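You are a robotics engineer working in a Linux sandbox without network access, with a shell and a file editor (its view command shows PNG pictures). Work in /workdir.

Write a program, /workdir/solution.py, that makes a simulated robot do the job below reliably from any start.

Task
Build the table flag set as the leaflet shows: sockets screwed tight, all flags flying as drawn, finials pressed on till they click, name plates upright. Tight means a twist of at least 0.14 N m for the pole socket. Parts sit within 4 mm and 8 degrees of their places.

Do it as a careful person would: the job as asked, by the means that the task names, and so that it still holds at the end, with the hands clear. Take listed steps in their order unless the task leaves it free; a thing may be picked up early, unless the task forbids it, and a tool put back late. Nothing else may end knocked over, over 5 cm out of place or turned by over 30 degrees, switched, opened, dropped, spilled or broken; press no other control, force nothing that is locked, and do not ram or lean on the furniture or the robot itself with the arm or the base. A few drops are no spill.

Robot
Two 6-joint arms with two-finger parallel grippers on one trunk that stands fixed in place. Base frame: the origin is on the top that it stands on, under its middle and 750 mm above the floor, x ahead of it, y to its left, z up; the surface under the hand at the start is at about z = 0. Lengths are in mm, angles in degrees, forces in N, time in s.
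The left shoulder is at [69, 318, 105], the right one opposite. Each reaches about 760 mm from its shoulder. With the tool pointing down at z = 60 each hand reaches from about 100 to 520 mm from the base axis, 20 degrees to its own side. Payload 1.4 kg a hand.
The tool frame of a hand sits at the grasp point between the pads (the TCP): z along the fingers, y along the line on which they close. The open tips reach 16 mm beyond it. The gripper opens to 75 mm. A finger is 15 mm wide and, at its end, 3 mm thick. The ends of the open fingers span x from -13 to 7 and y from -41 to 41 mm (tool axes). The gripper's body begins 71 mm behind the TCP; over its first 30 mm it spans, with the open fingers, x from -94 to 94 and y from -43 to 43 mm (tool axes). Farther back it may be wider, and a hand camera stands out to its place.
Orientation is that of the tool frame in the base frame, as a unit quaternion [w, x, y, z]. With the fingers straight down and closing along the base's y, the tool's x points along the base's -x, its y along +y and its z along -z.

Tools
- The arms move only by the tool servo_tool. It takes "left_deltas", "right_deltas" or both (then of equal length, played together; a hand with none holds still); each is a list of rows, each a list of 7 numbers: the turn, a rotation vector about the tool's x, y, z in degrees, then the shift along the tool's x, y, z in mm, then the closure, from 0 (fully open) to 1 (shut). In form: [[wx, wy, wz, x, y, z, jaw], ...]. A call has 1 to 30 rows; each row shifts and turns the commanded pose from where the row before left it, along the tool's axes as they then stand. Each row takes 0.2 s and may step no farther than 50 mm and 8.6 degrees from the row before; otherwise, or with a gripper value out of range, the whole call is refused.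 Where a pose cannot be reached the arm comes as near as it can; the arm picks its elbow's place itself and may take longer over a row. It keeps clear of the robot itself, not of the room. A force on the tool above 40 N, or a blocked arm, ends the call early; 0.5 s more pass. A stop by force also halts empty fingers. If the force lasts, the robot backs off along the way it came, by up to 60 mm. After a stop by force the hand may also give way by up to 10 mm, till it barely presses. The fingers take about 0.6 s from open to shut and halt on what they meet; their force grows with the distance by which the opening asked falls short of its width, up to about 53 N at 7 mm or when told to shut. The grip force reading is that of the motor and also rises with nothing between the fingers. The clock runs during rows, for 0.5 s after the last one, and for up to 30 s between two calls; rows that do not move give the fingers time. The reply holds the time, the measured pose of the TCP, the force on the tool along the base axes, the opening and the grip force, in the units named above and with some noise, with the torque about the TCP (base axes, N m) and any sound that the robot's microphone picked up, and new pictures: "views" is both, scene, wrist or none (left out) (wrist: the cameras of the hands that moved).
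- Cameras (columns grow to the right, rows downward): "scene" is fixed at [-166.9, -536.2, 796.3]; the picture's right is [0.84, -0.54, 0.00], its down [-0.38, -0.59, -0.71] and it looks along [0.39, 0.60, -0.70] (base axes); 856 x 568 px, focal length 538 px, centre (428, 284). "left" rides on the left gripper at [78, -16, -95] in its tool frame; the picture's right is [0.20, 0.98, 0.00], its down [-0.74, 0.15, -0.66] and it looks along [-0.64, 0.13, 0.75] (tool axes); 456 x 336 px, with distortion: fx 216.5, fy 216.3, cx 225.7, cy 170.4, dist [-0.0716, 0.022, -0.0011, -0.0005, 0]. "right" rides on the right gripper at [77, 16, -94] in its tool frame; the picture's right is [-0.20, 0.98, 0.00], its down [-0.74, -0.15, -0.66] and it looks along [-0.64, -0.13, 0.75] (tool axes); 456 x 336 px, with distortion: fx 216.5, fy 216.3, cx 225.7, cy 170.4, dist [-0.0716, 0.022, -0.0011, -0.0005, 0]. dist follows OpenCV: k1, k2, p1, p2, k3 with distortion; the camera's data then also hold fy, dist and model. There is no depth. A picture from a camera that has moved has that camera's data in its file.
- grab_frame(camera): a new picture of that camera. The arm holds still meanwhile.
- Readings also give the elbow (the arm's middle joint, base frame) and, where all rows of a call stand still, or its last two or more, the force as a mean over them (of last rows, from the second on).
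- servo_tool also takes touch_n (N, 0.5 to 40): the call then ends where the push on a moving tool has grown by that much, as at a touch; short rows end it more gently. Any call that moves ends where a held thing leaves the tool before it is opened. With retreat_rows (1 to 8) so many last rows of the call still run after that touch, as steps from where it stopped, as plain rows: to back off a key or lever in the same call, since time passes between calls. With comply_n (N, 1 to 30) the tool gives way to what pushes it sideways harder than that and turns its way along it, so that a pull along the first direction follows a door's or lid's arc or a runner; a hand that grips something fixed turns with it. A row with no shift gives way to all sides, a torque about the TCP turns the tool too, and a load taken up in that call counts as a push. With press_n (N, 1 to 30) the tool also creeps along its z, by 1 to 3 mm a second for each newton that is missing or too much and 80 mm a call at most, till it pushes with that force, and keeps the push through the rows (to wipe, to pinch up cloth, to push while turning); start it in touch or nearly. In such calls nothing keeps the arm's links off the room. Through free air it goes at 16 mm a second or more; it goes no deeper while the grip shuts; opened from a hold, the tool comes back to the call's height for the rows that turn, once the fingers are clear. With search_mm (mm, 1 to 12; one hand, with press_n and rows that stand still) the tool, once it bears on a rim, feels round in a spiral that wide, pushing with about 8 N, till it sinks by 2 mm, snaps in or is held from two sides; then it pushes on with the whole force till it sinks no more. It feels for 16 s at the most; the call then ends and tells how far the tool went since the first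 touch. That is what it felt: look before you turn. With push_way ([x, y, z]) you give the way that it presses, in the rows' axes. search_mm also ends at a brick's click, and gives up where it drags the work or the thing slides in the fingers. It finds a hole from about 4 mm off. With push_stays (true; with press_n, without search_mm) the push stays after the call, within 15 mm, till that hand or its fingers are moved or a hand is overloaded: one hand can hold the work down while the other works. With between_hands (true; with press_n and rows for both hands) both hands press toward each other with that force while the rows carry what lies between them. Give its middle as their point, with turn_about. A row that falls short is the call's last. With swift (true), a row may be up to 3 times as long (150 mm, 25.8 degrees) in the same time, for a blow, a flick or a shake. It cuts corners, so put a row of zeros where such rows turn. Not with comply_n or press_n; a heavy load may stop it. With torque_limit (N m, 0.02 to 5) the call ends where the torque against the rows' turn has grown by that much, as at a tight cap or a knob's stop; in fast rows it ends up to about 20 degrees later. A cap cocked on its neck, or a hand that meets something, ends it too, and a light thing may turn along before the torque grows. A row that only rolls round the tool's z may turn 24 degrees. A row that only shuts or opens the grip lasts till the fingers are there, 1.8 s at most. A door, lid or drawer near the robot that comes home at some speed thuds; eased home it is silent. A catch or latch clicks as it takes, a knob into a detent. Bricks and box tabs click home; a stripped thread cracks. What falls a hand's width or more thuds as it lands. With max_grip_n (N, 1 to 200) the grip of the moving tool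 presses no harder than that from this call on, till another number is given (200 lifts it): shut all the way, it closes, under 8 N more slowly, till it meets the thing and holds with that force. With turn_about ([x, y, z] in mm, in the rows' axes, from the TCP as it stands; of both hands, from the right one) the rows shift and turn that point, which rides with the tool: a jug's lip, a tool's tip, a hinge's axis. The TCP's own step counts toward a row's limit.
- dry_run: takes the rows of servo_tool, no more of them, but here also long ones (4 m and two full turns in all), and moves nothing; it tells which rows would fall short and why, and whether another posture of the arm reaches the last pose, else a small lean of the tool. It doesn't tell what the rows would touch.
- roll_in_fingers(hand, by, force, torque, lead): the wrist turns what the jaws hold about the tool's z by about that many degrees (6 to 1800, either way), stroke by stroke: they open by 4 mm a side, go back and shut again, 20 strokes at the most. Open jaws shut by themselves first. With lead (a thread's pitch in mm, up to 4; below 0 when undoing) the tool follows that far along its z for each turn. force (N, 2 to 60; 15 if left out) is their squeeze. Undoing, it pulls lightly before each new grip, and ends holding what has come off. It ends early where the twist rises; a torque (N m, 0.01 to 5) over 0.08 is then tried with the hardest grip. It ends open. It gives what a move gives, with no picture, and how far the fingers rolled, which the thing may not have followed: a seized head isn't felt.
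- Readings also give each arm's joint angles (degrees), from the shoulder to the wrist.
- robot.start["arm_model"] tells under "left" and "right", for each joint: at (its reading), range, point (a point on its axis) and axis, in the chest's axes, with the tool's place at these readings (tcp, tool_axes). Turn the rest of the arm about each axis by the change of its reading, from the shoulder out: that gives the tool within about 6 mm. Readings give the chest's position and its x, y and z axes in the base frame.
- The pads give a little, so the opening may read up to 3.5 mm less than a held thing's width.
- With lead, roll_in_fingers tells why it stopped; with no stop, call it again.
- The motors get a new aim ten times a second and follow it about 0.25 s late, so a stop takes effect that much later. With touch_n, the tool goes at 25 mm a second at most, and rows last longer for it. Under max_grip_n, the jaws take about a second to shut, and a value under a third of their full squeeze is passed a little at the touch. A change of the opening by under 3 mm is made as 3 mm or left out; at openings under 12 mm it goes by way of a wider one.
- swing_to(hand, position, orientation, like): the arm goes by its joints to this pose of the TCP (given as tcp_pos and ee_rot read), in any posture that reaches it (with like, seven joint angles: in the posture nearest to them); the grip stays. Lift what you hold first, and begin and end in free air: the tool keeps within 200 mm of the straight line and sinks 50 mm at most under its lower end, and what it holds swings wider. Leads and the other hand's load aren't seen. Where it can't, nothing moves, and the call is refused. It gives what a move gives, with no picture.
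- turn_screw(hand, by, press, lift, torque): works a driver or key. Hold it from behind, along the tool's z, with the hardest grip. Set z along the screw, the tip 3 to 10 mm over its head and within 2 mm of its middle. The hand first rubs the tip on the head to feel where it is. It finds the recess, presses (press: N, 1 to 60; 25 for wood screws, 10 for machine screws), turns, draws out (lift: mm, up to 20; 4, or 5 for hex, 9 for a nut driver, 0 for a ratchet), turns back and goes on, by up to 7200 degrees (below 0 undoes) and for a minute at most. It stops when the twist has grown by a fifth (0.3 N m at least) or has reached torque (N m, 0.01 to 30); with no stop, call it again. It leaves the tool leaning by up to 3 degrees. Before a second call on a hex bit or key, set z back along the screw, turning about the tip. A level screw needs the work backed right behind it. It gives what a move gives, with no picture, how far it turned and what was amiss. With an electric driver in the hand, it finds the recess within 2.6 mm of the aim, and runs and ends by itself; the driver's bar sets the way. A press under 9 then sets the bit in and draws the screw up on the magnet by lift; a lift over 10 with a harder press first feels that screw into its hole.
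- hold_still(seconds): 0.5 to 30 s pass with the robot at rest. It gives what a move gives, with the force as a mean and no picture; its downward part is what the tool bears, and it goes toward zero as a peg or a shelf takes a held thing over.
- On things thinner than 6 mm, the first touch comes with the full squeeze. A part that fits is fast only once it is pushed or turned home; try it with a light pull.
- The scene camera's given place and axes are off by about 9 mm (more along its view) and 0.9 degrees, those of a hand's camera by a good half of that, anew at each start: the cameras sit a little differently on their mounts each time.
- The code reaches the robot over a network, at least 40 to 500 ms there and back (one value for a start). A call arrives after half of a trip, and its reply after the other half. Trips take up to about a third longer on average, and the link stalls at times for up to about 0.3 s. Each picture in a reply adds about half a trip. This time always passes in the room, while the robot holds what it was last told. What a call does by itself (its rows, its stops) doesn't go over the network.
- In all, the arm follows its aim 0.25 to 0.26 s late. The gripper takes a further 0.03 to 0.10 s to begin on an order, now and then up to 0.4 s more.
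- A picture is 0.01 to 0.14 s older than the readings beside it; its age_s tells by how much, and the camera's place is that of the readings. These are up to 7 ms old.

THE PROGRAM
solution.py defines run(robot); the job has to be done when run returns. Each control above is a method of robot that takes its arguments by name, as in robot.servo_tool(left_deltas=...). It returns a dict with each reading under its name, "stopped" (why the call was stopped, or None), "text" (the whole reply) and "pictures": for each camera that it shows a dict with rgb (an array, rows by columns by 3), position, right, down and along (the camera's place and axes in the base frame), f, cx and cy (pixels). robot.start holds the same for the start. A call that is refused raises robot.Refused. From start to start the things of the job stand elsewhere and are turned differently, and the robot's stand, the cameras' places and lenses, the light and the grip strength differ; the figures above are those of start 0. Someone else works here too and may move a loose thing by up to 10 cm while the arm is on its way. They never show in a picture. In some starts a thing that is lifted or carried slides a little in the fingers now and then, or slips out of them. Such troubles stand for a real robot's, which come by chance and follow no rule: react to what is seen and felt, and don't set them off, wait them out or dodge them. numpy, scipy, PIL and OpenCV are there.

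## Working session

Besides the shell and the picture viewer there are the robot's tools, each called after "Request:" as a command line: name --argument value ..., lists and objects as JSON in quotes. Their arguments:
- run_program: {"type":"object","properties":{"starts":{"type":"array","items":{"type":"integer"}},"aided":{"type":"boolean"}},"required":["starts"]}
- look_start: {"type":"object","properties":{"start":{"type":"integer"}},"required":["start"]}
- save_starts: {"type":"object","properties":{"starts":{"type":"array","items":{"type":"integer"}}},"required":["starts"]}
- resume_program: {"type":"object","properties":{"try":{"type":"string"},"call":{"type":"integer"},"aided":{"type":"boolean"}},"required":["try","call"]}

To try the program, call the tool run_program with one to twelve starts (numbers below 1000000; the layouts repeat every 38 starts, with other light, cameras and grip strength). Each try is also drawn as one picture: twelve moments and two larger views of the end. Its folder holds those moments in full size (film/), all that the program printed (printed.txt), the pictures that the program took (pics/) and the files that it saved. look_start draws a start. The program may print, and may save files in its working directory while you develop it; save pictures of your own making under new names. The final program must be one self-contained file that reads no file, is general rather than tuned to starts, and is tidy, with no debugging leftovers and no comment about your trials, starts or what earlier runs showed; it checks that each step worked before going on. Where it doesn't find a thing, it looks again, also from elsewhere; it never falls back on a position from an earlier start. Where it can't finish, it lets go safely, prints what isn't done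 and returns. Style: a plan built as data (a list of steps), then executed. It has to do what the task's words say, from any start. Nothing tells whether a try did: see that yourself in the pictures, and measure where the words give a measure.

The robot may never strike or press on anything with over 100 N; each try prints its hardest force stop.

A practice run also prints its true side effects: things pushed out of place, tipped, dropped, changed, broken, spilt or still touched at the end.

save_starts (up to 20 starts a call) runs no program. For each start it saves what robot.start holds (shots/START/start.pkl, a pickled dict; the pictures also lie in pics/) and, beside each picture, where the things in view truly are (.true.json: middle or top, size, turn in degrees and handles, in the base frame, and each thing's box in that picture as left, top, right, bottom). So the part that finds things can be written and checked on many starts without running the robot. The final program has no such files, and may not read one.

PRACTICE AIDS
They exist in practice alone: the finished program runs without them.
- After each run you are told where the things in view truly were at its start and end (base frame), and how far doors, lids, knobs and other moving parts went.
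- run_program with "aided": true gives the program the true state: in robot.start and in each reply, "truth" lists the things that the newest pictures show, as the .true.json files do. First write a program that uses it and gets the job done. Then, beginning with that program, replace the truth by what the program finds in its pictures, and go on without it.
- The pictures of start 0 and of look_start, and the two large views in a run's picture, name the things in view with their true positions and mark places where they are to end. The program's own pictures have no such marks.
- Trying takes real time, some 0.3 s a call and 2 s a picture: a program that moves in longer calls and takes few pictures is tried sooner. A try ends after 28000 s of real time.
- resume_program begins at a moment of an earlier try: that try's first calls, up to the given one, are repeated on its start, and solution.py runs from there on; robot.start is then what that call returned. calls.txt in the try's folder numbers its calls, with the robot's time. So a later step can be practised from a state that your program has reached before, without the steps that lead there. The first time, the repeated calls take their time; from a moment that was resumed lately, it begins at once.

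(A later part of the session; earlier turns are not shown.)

```bash
cd /workdir && cp S.py /tmp/S_old_unused.py; python - <<'EOF'
import glob
open('/workdir/S49.py','w').write(''.join(open(f).read() for f in sorted(glob.glob('/workdir/src_049/*.py'))))
EOF
diff -rq src src_049; cat > e39.py <<'EOF'
from ed import *
between('b_shapes','# The robot keeps this wider hull','LINK_BALLS = (','''# The robot keeps this hull of a hand off its own shoulders and feet, as its motors read, and then falls short of the pose asked.
GUARDED_FINGER = np.array([(2, 3, 0, 11), (3, 12, -34, 14), (-3, 17, -64, 19), (-40, 1, -40, 27)])
GUARDED_PALM = np.array([(-13, 23, -81, 27), (-68, 8, -79, 40)])
GUARDED_FEET = np.array([(60, 300 * side + y, 41, 39) for side in (1, -1) for y in np.linspace(-71, 71, 7)])
''')
sub('b_shapes','''def gripper_balls(side, width):''','''def link_balls(frames):
    return np.concatenate([moved_balls(frames[..., k, :, :], balls) for k, balls in enumerate(LINK_BALLS)], -2)


def guarded_balls(side, width):
    half = np.concatenate([GUARDED_FINGER + (0, width / 2, 0, 0), GUARDED_PALM])
    return np.concatenate([half, half * (1, -1, 1, 1), [(85, -18 * side, -110, 22), (30, -10 * side, -124, 14)]])


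def gripper_balls(side, width):''')
sub('f_arm','''        frames = self.frames(q)
        return np.concatenate([moved_balls(frames[..., k, :, :], balls) for k, balls in enumerate(LINK_BALLS)], -2)
''','''        return link_balls(self.frames(q))
''')
sub('g_planning','''        self.arm, self.things, self.hand = arm, things, hand
''','''        self.arm, self.things, self.hand, self.guarded = arm, things, hand, guarded_balls(arm.side, 2 * hand[0, Y])
''')
between('g_planning','    def gaps(self, q):','    def clearance(self, q):','''    def gaps(self, q):
        """For each posture, the least gaps to what stands round the arm, to the arm itself, and to where the robot wouldn't follow."""
        arm, q = self.arm, np.atleast_2d(q)
        if len(q) > 400:
            return np.concatenate([self.gaps(part) for part in np.array_split(q, len(q) // 300 + 1)])
        frames, read = arm.frames(q), links(arm.stated_root, arm.build.read_joints(q, 0))
        tool, body, wrist = frames[:, 6], link_balls(frames), carry(inverse(arm.build.root), frames[:, 4, :3, 3])
        hand, guarded = moved_balls(tool, self.hand), moved_balls(read[:, 6], self.guarded)
        rough = np.concatenate([hand[:, 2 * len(FINGER_BALLS)::2], hand[:, 2 * len(FINGER_BALLS) + len(HAND_BALLS)][:, None],
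                                moved_balls(tool, FINGER_HULL)], 1)
        outer = [gap_to_things(np.concatenate([hand, body[:, 4:]], 1), self.things),
                 gap_between(np.concatenate([rough, body[:, 6:]], 1), self.other) - 10]
        barred = [gap_between(guarded, link_balls(read)[:, 2:6]), gap_between(guarded, GUARDED_FEET), gap_between(guarded, self.other[:3]) - 25,
                  1.5 * (q[:, 2] - 25), length(wrist[:, :2]) - 60]  # the elbow stretched; the wrist over the first joint
        barred += [2 * (length((q - posture) * JOINT_WEIGHTS) - 10) for posture in arm.shunned]
        return np.column_stack([np.min(outer, 0), gap_between(rough, body[:, :12]) - 4, np.min(barred, 0)])

''')
sub('i_cell','for balls in (GUARDED_HULL, FINGER_HULL))','for balls in (space.guarded, FINGER_HULL))')
sub('j_moves','''goals, goal_costs, rise, skip=(), force=0):
    """The best pair of one of the grasps and one of the goals, where the thing comes down from rise above it."""''','''goals, goal_costs, rise, skip=(), force=0, sways=(np.eye(4),)):
    """The best pair of one of the grasps and one of the goals, where the thing comes down from rise above it.

    With a force, the arm must be able to bear down on the thing in each of the sways, which are poses in the goal's frame."""''')
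sub('j_moves','''            if force:
                strained = arm.solve(tools) + arm.push_offset(arm.solve(tools), force)
                full[space.gaps(strained)[:, 1] < 0] = np.inf
''','''            for sway in sways if force else ():
                postures = np.nan_to_num(arm.solve(goals[goal[batch]] @ sway @ grasps[grasp[batch]]))
                full[space.gaps(postures + arm.push_offset(postures, force))[:, 2] < 2] = np.inf
''')
sub('r_plates','''        return cheapest_move(cell, arm, plate, grips, grasps, costs, goals, (back / 6) ** 2, LIFT)
''','''        return cheapest_move(cell, arm, plate, grips, grasps, costs, goals, (back / 6) ** 2, LIFT,
                             force=6, sways=[dipped(np.eye(4), end, 0, DIP) for end in (1, -1)])
''')
EOF
python e39.py && grep -n "gaps(\|GUARDED" src/*.py | cut -c1-160; python -c "import build; build.build((),'S.py')"; sed -n 1,60p src/o_poles.py; grep -n "def .*errand" -A22 src/p_flags.py | head -60
```

```text
src/b_shapes.py:141:GUARDED_FINGER = np.array([(2, 3, 0, 11), (3, 12, -34, 14), (-3, 17, -64, 19), (-40, 1, -40, 27)])
src/b_shapes.py:142:GUARDED_PALM = np.array([(-13, 23, -81, 27), (-68, 8, -79, 40)])
src/b_shapes.py:143:GUARDED_FEET = np.array([(60, 300 * side + y, 41, 39) for side in (1, -1) for y in np.linspace(-71, 71, 7)])
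src/b_shapes.py:160:    half = np.concatenate([GUARDED_FINGER + (0, width / 2, 0, 0), GUARDED_PALM])
src/g_planning.py:44:    def gaps(self, q):
src/g_planning.py:48:            return np.concatenate([self.gaps(part) for part in np.array_split(q, len(q) // 300 + 1)])
src/g_planning.py:56:        barred = [gap_between(guarded, link_balls(read)[:, 2:6]), gap_between(guarded, GUARDED_FEET), gap_between(guarded, self.other[:3]) 
src/g_planning.py:62:        return self.gaps(q).min(1)
src/g_planning.py:67:        end_tools, end_gaps = arm.frames(ends)[:, 6], self.gaps(ends)
src/g_planning.py:75:                tight = (self.gaps(line[first:first + 24]) < np.minimum(margin, (end_gaps - 1.5 + 0.12 * away[..., None]).min(1))).any(1)
src/j_moves.py:139:                full[space.gaps(postures + arm.push_offset(postures, force))[:, 2] < 2] = np.inf
src/p_knots.py:16:def sleeve_gaps(poses, other):
src/p_knots.py:23:    return [other for other in flags if other is not flag and sleeve_gaps(flag.pose, other).min() < -depth]
src/p_knots.py:28:    gaps, poses = sleeve_gaps(flag.pose, other), np.array([flag.pose, other.pose])
src/p_knots.py:50:    stuck = sleeve_gaps(pose(position=ways[:, None] * np.arange(100, -1, -4)[:, None]) @ flag.pose, other).min((0, -1)) < 3


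# ---------------------------------------------------------------- poles

POLE_GRIPS = Grips(POLE, 7.7, 24, 30,
                   lambda x, height, tilt, depth: ((height - 60) / 45) ** 2 + ((abs(tilt) - 55) / 40) ** 2 + ((depth - 5) / 7) ** 2 + (tilt > 0),
                   [0], (48, 56, 64, 100, 120, 140), ROUND, np.arange(-130, 131, 10), (2, 6, 10))
POLE_PINCH_GRIPS = Grips(POLE, 7.7, 22, 30,
                         lambda x, height, tilt, depth: 1.5 + ((height - 64) / 45) ** 2 + ((abs(tilt) - 90) / 25) ** 2 + (tilt > 0),
                         [0], (54, 64, 98), ROUND, both_ways(range(60, 121, 10)), (11, 13), press=2)
POLE_SEATED, SOCKET_DEPTH = 36.0, 24.0
COLLAR_TOP, POLE_TOP = POLE_SEATED + 83, POLE_SEATED + 158


def pole_errand(cell, pole, k):
    def move(arm, grips, grasps, costs):
        return cheapest_move(cell, arm, pole, grips, grasps, costs, all_round(seat(cell, STUDS[k], POLE_SEATED)), 0, 40)

    return Errand(pole, (POLE_GRIPS, POLE_PINCH_GRIPS), 40, move, [(POLE.rests[1], (0, -5, 5, -10, 10))])


def lay_down_pole(cell, thing):
    """Lays the nearest pole that stands in the way to a thing on the table, where it can be taken again; tells whether there was one."""
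    near = {pole: length((pole.middle() - thing.middle())[:2]) for pole in cell.loose(POLE) if lean(pole.pose) < 45}
    for pole in sorted((pole for pole in near if near[pole] < 110), key=near.get):
        views = locate(cell, pole)
        errand = pole_errand(cell, pole, 1)
        moves = resting_moves(cell, pole, holds(cell, errand, pole), *errand.rests[0])
        move = cheapest(move for move in itertools.islice(moves, 8) for lying in [Thing(POLE, move.resting)]
                        if next_move(cell, pole_errand(cell, lying, 1), lying, 0))
        if move:
            print("    lay down", move.cost, move.resting[:3, 3], move.grasp[:3, 3], lean(move.grasp), lean(move.goal))
            pick(cell, pole, move, views, 40)
            set_down(cell, move, LIFT)
            return True
    return False


def changes(view, other, pixels):
    """How surely the view differs from another from the same place at these pixels."""
    here, there = (np.float32(sample(cv2.blur(each.rgb, (2, 2), anchor=(0, 0)), pixels - 0.5)) for each in (view, other))
    return ramp(length(here - there) / (length(here) + 60), 0.035, 0.13)


def along_poles(view, poles, heights, out, up=0):
    """The pixels at some heights of each of the poles, and so far to the side of its axis."""
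    points = poles[:, None, :3, 3] + (heights + up)[:, None] * poles[:, None, :3, Z]
    return view.pixels(points + out * unit(np.cross(poles[:, None, :3, Z], points - view.camera[:3, 3])))


def pole_marks(view, empty, poles, heights):
    """How much it looks as if each of the poles passed these heights in a view, and not in the empty one; about 1 at best."""
    def edge(rgb, side):
        inner, outer, above, below = (np.float32(sample(rgb, along_poles(view, poles, heights, side * out, up)))
                                      for out, up in ((3.3, 0), (4.5, 0), (3.3, 0.6), (3.3, -0.6)))
        slope = np.maximum(length(inner - outer) - length(above - below), 0)
        return slope / (slope + 0.06 * (length(inner) + 60))

    inside, outside = (np.mean([changes(view, empty, along_poles(view, poles, heights, out)) for out in outs], 0)
                       for outs in ((-3, -1.5, 0, 1.5, 3), (-6, -4.8, 4.8, 6)))
30:def flag_errand(cell, flag, k):
31-    yaws = np.unique(wrap(free_swing(cell, flag, k)))
32-    goals = seat(cell, STUDS[k], COLLAR_TOP) @ turn(Z, yaws)
33-    cloths = [obstacle("cloth", other.kind.solids[1:], other.pose) for other in cell.all(*FLAGS) if other in cell.mounted.values()]
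34-    gaps = gap_to_things(moved_balls(goals, flag.kind.balls[flag.kind.balls[:, X] > 10]), cloths)
35-    goal_costs = (yaws != 0) * (1 + np.abs(yaws) / 70 + 8 * ramp(gaps, 16, 3))
36-
37-    def move(arm, grips, grasps, costs):
38-        return None if grips is FLAG_END_GRIPS else cheapest_move(cell, arm, flag, grips, grasps, costs, goals, goal_costs,
39-                                                                  POLE_TOP - COLLAR_TOP + 17)
40-
41-    return Errand(flag, FLAG_GRIPS, 40, move, FLAG_RESTS)
42-
43-
44-def covered(cell, flag):
45-    """Whether another loose flag lies on this one."""
46-    others = [other for other in cell.loose(*FLAGS) if other is not flag]
47-    rising = moved_balls(shift(z=np.array([10, 20, 30])) @ flag.pose, flag.kind.balls)
48-    return not cell.holder(flag) and gap_to_things(rising, others).min() < -0.5
49-
50-
51-def hang_flag(cell, k):
52-    flag = cell.all(FLAGS[k])[0]
```

```bash
cd /workdir && cat > t167.py <<'EOF'
# regression of the planners over checkpoints: python t167.py S|S49 out.pkl
import sys,importlib.util,glob,os,pickle
spec=importlib.util.spec_from_file_location('S',sys.argv[1]+'.py'); m=importlib.util.module_from_spec(spec); sys.modules['S']=m; spec.loader.exec_module(m)
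from off import *
steps={s.text:s for s in make_plan()}; out={}
ERR={SOCKET:socket_errand,POLE:pole_errand,FINIAL:finial_errand,**{k:flag_errand for k in FLAGS},**{k:plate_errand for k in PLATES}}
for run in sorted(glob.glob('runs/048_*')+glob.glob('runs/051_*')):
    for f in sorted(glob.glob(run+'/ck_*.pkl')):
        label=pickle.load(open(f,'rb'))[4]; s=steps.get(label); key=(os.path.basename(run),label)
        if not s or not s.kind or key in out: continue
        cell=load(key[0],int(f[-8:-4])); t=time.process_time(); res=[]
        for a in cell.arms: a.shunned=[]
        things=cell.loose(s.kind)
        for th in things[:1] if s.kind is POLE or s.place else things:
            th.pose=ready_pose(cell,th); e=ERR[s.kind](cell,th,s.place); mv=next_move(cell,e,th,len(e.rests))
            res.append((round(mv.cost,1),mv.arm.name[0],mv.resting is not None) if mv else None)
        if s.kind is SOCKET:
            try: arm,g=best_stroke(cell,Thing(SOCKET,seat(cell,STUDS[s.place],SOCKET_SEATED+2))); res.append((arm.name[0],len(g)))
            except Trouble: res.append('nostroke')
        out[key]=(res,time.process_time()-t); pickle.dump(out,open(sys.argv[2],'wb'))
EOF
export OMP_NUM_THREADS=1 OPENBLAS_NUM_THREADS=1; (timeout 560 python t167.py S v/reg_new.pkl & timeout 560 python t167.py S49 v/reg_old.pkl; wait); cat > t168.py <<'EOF'
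import pickle
a,b=(pickle.load(open(f'v/reg_{n}.pkl','rb')) for n in ('old','new')); ks=[k for k in a if k in b]
print(len(a),len(b),sum(a[k][1] for k in ks),sum(b[k][1] for k in ks))
def diff(x,y):
    if type(x)!=type(y) or x is None: return x!=y
    if isinstance(x[0],str): return x!=y
    return abs(x[0]-y[0])>0.7 or x[2]!=y[2]
for k in ks:
    if any(diff(x,y) for x,y in zip(a[k][0],b[k][0])) or None in b[k][0]: print(k[0][4:],k[1][:28],str(a[k][0]).replace('np.float64',''),'->',str(b[k][0]).replace('np.float64',''))
EOF
python t168.py
```

```text
183 183 226.6649856350001 257.973099724
start106 screw the China socket tight [((12.5), 'l', True), ((12.5), 'l', True), ((5.9), 'l', False), ('l', 27)] -> [((11.7), 'l', True), ((11.7), 'l', True), ((4.9), 'l', False), ('l', 27)]
start108 fly the office flag [((16.6), 'r', True)] -> [((18.3), 'r', True)]
start132 screw the China socket tight [((10.9), 'l', True), ((4.2), 'l', False), ((13.5), 'l', True), ('l', 19)] -> [((10.9), 'l', True), ((4.2), 'l', False), ((10.7), 'l', True), ('l', 19)]
start132 fly the office flag [None] -> [None]
start136 screw the China socket tight [((4.2), 'r', False), ((14.4), 'l', True), ((16.3), 'l', True), ('l', 27)] -> [((4.2), 'r', False), ((14.4), 'l', True), ((18.1), 'l', True), ('l', 27)]
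start117 screw the China socket tight [((9.0), 'l', True), None, ((10.8), 'r', True), ('r', 27)] -> [((10.3), 'l', True), ((10.2), 'r', False), ((10.8), 'r', True), ('r', 27)]
```

```bash
cd /workdir && cat > t169.py <<'EOF'
from off import *
import glob,os
for run in sorted(glob.glob('runs/048_*')+glob.glob('runs/051_*')):
    f=sorted(glob.glob(run+'/ck_*.pkl'))[3]; donor=load(os.path.basename(run),int(f[-8:-4]))
    cell=load('051_start117',320)
    for a,d in zip(cell.arms,donor.arms):
        root=a.build.root; zero=a.build.zero[0]; a.build=d.build; a.build.root=root; a.shunned=[]
    s=cell.loose(SOCKET)[0]; s.pose=ready_pose(cell,s); e=socket_errand(cell,s,1)
    hs=[(h[0].name[0],h[1].width,len(h[2]),round(float(h[3].min()),1)) for h in holds(cell,e,s)]
    mv=next_move(cell,e,s,2); sh=None if mv else best_shove(cell,e)
    print(run[-3:],hs,mv and (round(mv.cost,1),mv.arm.name,cell.space(mv.arm,work_hand(mv.arm,mv.grips.opening),[s]).gaps(mv.arm.solve(s.pose@mv.grasp))),sh is not None)
EOF
python t169.py 2>&1 | grep -v "^ "
```

```text
105 [('l', 17.3, 2, 11.0)] (np.float64(15.7), 'left', array([[3.2, 6.8, 2.5]])) False
106 [('l', 17.3, 8, 6.5), ('l', 38, 1, 6.1), ('l', 27, 1, 14.9), ('r', 17.3, 18, 3.8)] (np.float64(4.7), 'right', array([[  6.5, 164.9,  11.5]])) False
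107 [('l', 17.3, 8, 6.7), ('r', 17.3, 30, 3.8), ('r', 27, 1, 14.9)] (np.float64(4.8), 'right', array([[  6.5, 164.2,  20.2]])) False
108 [('l', 17.3, 8, 6.5), ('l', 38, 2, 5.5), ('l', 27, 1, 14.9), ('r', 17.3, 17, 3.8)] (np.float64(4.8), 'right', array([[  6.5, 164.7,  11.7]])) False
109 [('l', 17.3, 8, 7.0), ('r', 17.3, 18, 3.8)] (np.float64(4.7), 'right', array([[  6.5, 165.3,  11.1]])) False
110 [('l', 17.3, 8, 6.5), ('l', 38, 2, 5.5), ('l', 27, 1, 14.9), ('r', 17.3, 27, 3.8), ('r', 27, 1, 14.7)] (np.float64(4.7), 'right', array([[  6.5, 164.7,  18.6]])) False
111 [('l', 17.3, 8, 6.4), ('l', 38, 2, 5.5), ('l', 27, 1, 14.7), ('r', 17.3, 28, 3.8), ('r', 27, 1, 14.8)] (np.float64(4.8), 'right', array([[  6.5, 165. ,  20.3]])) False
113 [('l', 17.3, 7, 7.0), ('r', 17.3, 25, 3.8), ('r', 27, 1, 14.9)] (np.float64(4.9), 'right', array([[  6.5, 164.9,  16.1]])) False
114 [('l', 17.3, 6, 7.3), ('r', 17.3, 24, 3.8), ('r', 27, 1, 15.4)] (np.float64(4.8), 'right', array([[  6.5, 165. ,  14.8]])) False
115 [('l', 17.3, 5, 7.7), ('r', 17.3, 16, 4.0)] (np.float64(4.7), 'right', array([[  6.5, 164.2,   8.9]])) False
132 [('l', 17.3, 8, 6.7), ('r', 17.3, 9, 4.1)] (np.float64(4.8), 'right', array([[  6.5, 164.5,   7.7]])) False
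136 [('l', 17.3, 8, 7.1), ('r', 17.3, 8, 4.7)] (np.float64(5.6), 'right', array([[  6.5, 164. ,   6. ]])) False
117 [('l', 17.3, 8, 6.5), ('l', 27, 1, 14.9), ('r', 17.3, 31, 3.8), ('r', 27, 1, 14.8)] (np.float64(4.9), 'right', array([[  6.5, 164.8,  21.9]])) False
127 [('l', 17.3, 8, 6.7), ('r', 17.3, 33, 3.8), ('r', 27, 1, 15.6)] (np.float64(5.0), 'right', array([[  6.5, 164.1,  22.4]])) False
```

```bash
cd /workdir && python - <<'EOF'
from ed import *
sub('s_plan','MOST_TROUBLES = 6','MOST_TROUBLES = 8')
EOF
cat > t170.py <<'EOF'
from t119 import *
go('051_start117',320,place_socket,1,show=('move','TROU','pick miss','no free','peck','no camera'))
go('051_start127',1023,stand_plate,1,show=('move','TROU','pick miss','no free','peck','letter'))
go('051_start127',855,press_finial,1,show=('move','TROU','pick miss','no free','peck'))
# the plate's plan under calibrations that read the wrist otherwise
for dz in (-6,-3,0,3,6):
    cell=load('051_start127',1023); a=cell.arms[1]; v=a.build.values.copy(); v[3]+=dz; root=a.build.root; a.build=Build(-1,a.build.mount,v); a.build.root=root
    p=cell.all(PLATES[1])[0]; e=plate_errand(cell,p,1); m=next_move(cell,e,p,1); q=m.arm.solve(m.goal@m.grasp)
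    print(dz,a.build.zero[3].round(1),m.arm.name,round(m.cost,1),m.resting is not None,m.grasp[:3,3],m.arm.build.read_joints(q,0),cell.space(m.arm,work_hand(m.arm,18),[p]).gaps(q))
EOF
python t170.py
```

```text
051_start117 320 2s
   move: right cost 4.8 w 17.3 grasp at [-10.3 0. 41.1] tilt 60 goal [281.1 -99.4 22.2] lean 0
   pick miss [-0. -0.1 -0.1 -0. 0. -0. ]
   move: right cost 1.0 w 17.3 grasp at [-10.3 0.1 39.9] tilt 60 goal [281.1 -99.4 22.2] lean 0
   peck [0. 0.] above [0. 0. 2.9] reached [ 0. 0.2 -7.1] [0 0 0]
051_start127 1023 16s
   move: right cost 3.3 w 3.8 grasp at [-3.7 0. 34.5] tilt 10 goal [200.9 -91.9 23.3] lean 4
   pick miss [-0.1 -0.4 -0.1 -0.1 0. -0. ]
   move: right cost 3.4 w 3.8 grasp at [-4.1 -0.6 35.4] tilt 10 goal [200.9 -91.9 23.3] lean 4
   peck [0. 0.] above [0. 0.1 3.3] reached [ 0.1 0.1 -6.1] [0 0 0]
   lettering -9.0 8.8 0.15899890674296308 aside -16.0 way [-0.3 0.9 0.4] False
   lettering -6.0 8.8 0.11816693908225002 aside -16.0 way [0.4 0.8 0.4] False
   lettering -1.0 -5.199999999999999 0.04122751758116111 aside -9.257512687257853 way [-0.6 -0.7 0.4] False
   lettering 4.5 -5.199999999999999 0.13945859992533613 aside 0.0 way [-0.4 0.9 0.1] True
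   TROUBLE the Germany plate is not in its seat
051_start127 855 3s
   move: left cost 4.7 w 15.2 grasp at [-11.9 0. 15.9] tilt 68 goal [291.3 21.9 185.7] lean 0
   pick miss [ 0.2 0.1 0.6 -0.1 -0.1 0.1]
   move: left cost 1.2 w 15.2 grasp at [-11.9 0.4 15.9] tilt 69 goal [291.3 21.9 185.7] lean 0
   peck [0. 0.] above [ 0. -0.1 3.3] reached [-0.2 -0. -7.7] [0 0 0]
-6 -7.9 right 3.3 False [-3.7  0.  34.5] [ 56.8  -3.1 123.4  57.5  -1.6 -10.7] [[ 5.3 50.4 45.4]]
-3 -4.9 right 3.3 False [-3.7  0.  34.5] [ 56.8  -3.1 123.4  54.5  -1.6 -10.7] [[ 5.3 50.4 50.8]]
0 -1.9 right 3.3 False [-3.7  0.  34.5] [ 56.8  -3.1 123.4  51.5  -1.6 -10.7] [[ 5.3 50.4 55.5]]
3 1.1 right 3.3 False [-3.7  0.  34.5] [ 56.8  -3.2 123.4  48.5  -1.6 -10.7] [[ 5.3 50.4 61.2]]
6 4.1 right 3.3 False [-3.7  0.  34.5] [ 56.8  -3.2 123.4  45.5  -1.6 -10.7] [[ 5.3 50.4 67.8]]
```

```bash
cd /workdir && cat > t171.py <<'EOF'
import sys,importlib.util
spec=importlib.util.spec_from_file_location('S',sys.argv[1]+'.py'); m=importlib.util.module_from_spec(spec); sys.modules['S']=m; spec.loader.exec_module(m)
from off import *
for tilt in (10,20,25,30,35,40):
  for dz in (0,-4):
    cell=load('051_start127',1023); a=cell.arms[1]; v=a.build.values.copy(); v[3]+=dz; root=a.build.root; a.build=Build(-1,a.build.mount,v); a.build.root=root
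    p=cell.all(PLATES[1])[0]; e=plate_errand(cell,p,1); m=next_move(cell,e,p,1)
    s=np.sign(m.grasp[X,Z]); g=shift(0,0,27)@turn(Y,-s*(tilt-10))@shift(0,0,-27)@m.grasp
    a.held,a.grips,a.grasp,a.riders=p,PLATE_GRIPS,g,{}
    m=next_move(cell,e,p,1)
    if m: q=m.arm.solve(m.goal@m.grasp); print(round(180-lean(g)),dz,m.arm.name,round(m.cost,1),'stop' if m.resting is not None else 'direct',m.arm.build.read_joints(q,0),cell.space(m.arm,work_hand(m.arm,18),[p]).gaps(q))
    else: print(tilt,None)
EOF
python t171.py S49; echo; python t171.py S
```

```text
10 0 right 3.0 direct [ 56.8  -3.1 123.4  51.5  -1.6 -10.7] [[ 5.3 50.4]]
10 -4 right 3.0 direct [ 56.8  -3.1 123.4  55.5  -1.6 -10.7] [[ 5.3 50.4]]
20 0 right 3.4 direct [ 55.3 -12.5 132.3  42.2  -4.2 -12.3] [[ 5.2 31.5]]
20 -4 right 3.4 direct [ 55.3 -12.5 132.3  46.2  -4.2 -12.3] [[ 5.2 31.5]]
25 0 right 3.0 direct [ 54.4 -17.2 136.7  37.6  -5.8 -13.1] [[ 6.5 24.3]]
25 -4 right 3.0 direct [ 54.4 -17.2 136.7  41.6  -5.8 -13.1] [[ 6.5 24.3]]
30 0 right 3.3 direct [ 53.3 -21.8 141.2  33.   -7.5 -13.8] [[ 5.3 19.3]]
30 -4 right 3.3 direct [ 53.3 -21.8 141.2  37.   -7.5 -13.8] [[ 5.3 19.3]]
35 0 right 4.7 stop [83.7 30.2 89.  59.9 31.3 86.2] [[20.8 53.9]]
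35 -4 right 4.6 stop [ 75.1  12.4 117.5  21.1  -2.4   3.2] [[20.8 61.3]]
40 0 right 4.7 stop [85.8 30.8 89.6 59.9 36.4 88.5] [[20.6 49.9]]
40 -4 right 4.6 stop [ 75.2   9.6 123.6  12.9  -2.2   3.1] [[20.6 61.8]]

10 0 right 3.0 direct [ 56.8  -3.1 123.4  51.5  -1.6 -10.7] [[ 5.3 50.4 55.5]]
10 -4 right 3.0 direct [ 56.8  -3.1 123.4  55.5  -1.6 -10.7] [[ 5.3 50.4 49.4]]
20 0 right 3.4 direct [ 55.3 -12.5 132.3  42.2  -4.2 -12.3] [[ 5.2 31.5 35.1]]
20 -4 right 4.6 stop [74.8 23.2 97.9 44.8 -3.1  3.1] [[ 21.5 155.8  93.3]]
25 0 right 4.8 stop [79.5 30.2 87.1 60.9 21.1 82. ] [[ 21.2 136.8  70.2]]
25 -4 right 4.6 stop [ 74.9  19.2 104.7  37.   -2.9   3.1] [[ 21.2 160.7  97.7]]
30 0 right 4.8 stop [81.6 30.1 88.1 60.2 26.2 84.1] [[ 20.9 136.5  66.6]]
30 -4 right 4.6 stop [ 75.   15.6 111.3  29.1  -2.7   3.2] [[ 20.9 164.5 100.3]]
35 0 right 4.8 stop [83.7 30.2 89.  59.9 31.3 86.2] [[ 20.8 135.8  64. ]]
35 -4 right 4.6 stop [ 75.1  12.4 117.5  21.1  -2.4   3.2] [[ 20.8 167.3 102.9]]
40 0 right 4.8 stop [85.8 30.8 89.6 59.9 36.4 88.5] [[ 20.6 134.5  62.3]]
40 -4 right 4.6 stop [ 75.2   9.6 123.6  12.9  -2.2   3.1] [[ 20.6 169.  105.4]]
```

```bash
cd /workdir && python build.py && python lint.py; python build.py dev.py x3.py && rm -rf src_055 && cp -r src src_055; df -h /workdir | tail -1
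```

```text
twice []
unused attrs set()
undefined []
3591 lines; longest [150, 150, 150, 150, 150] 0
/dev/vda        252G   17G   65G  21% /
```

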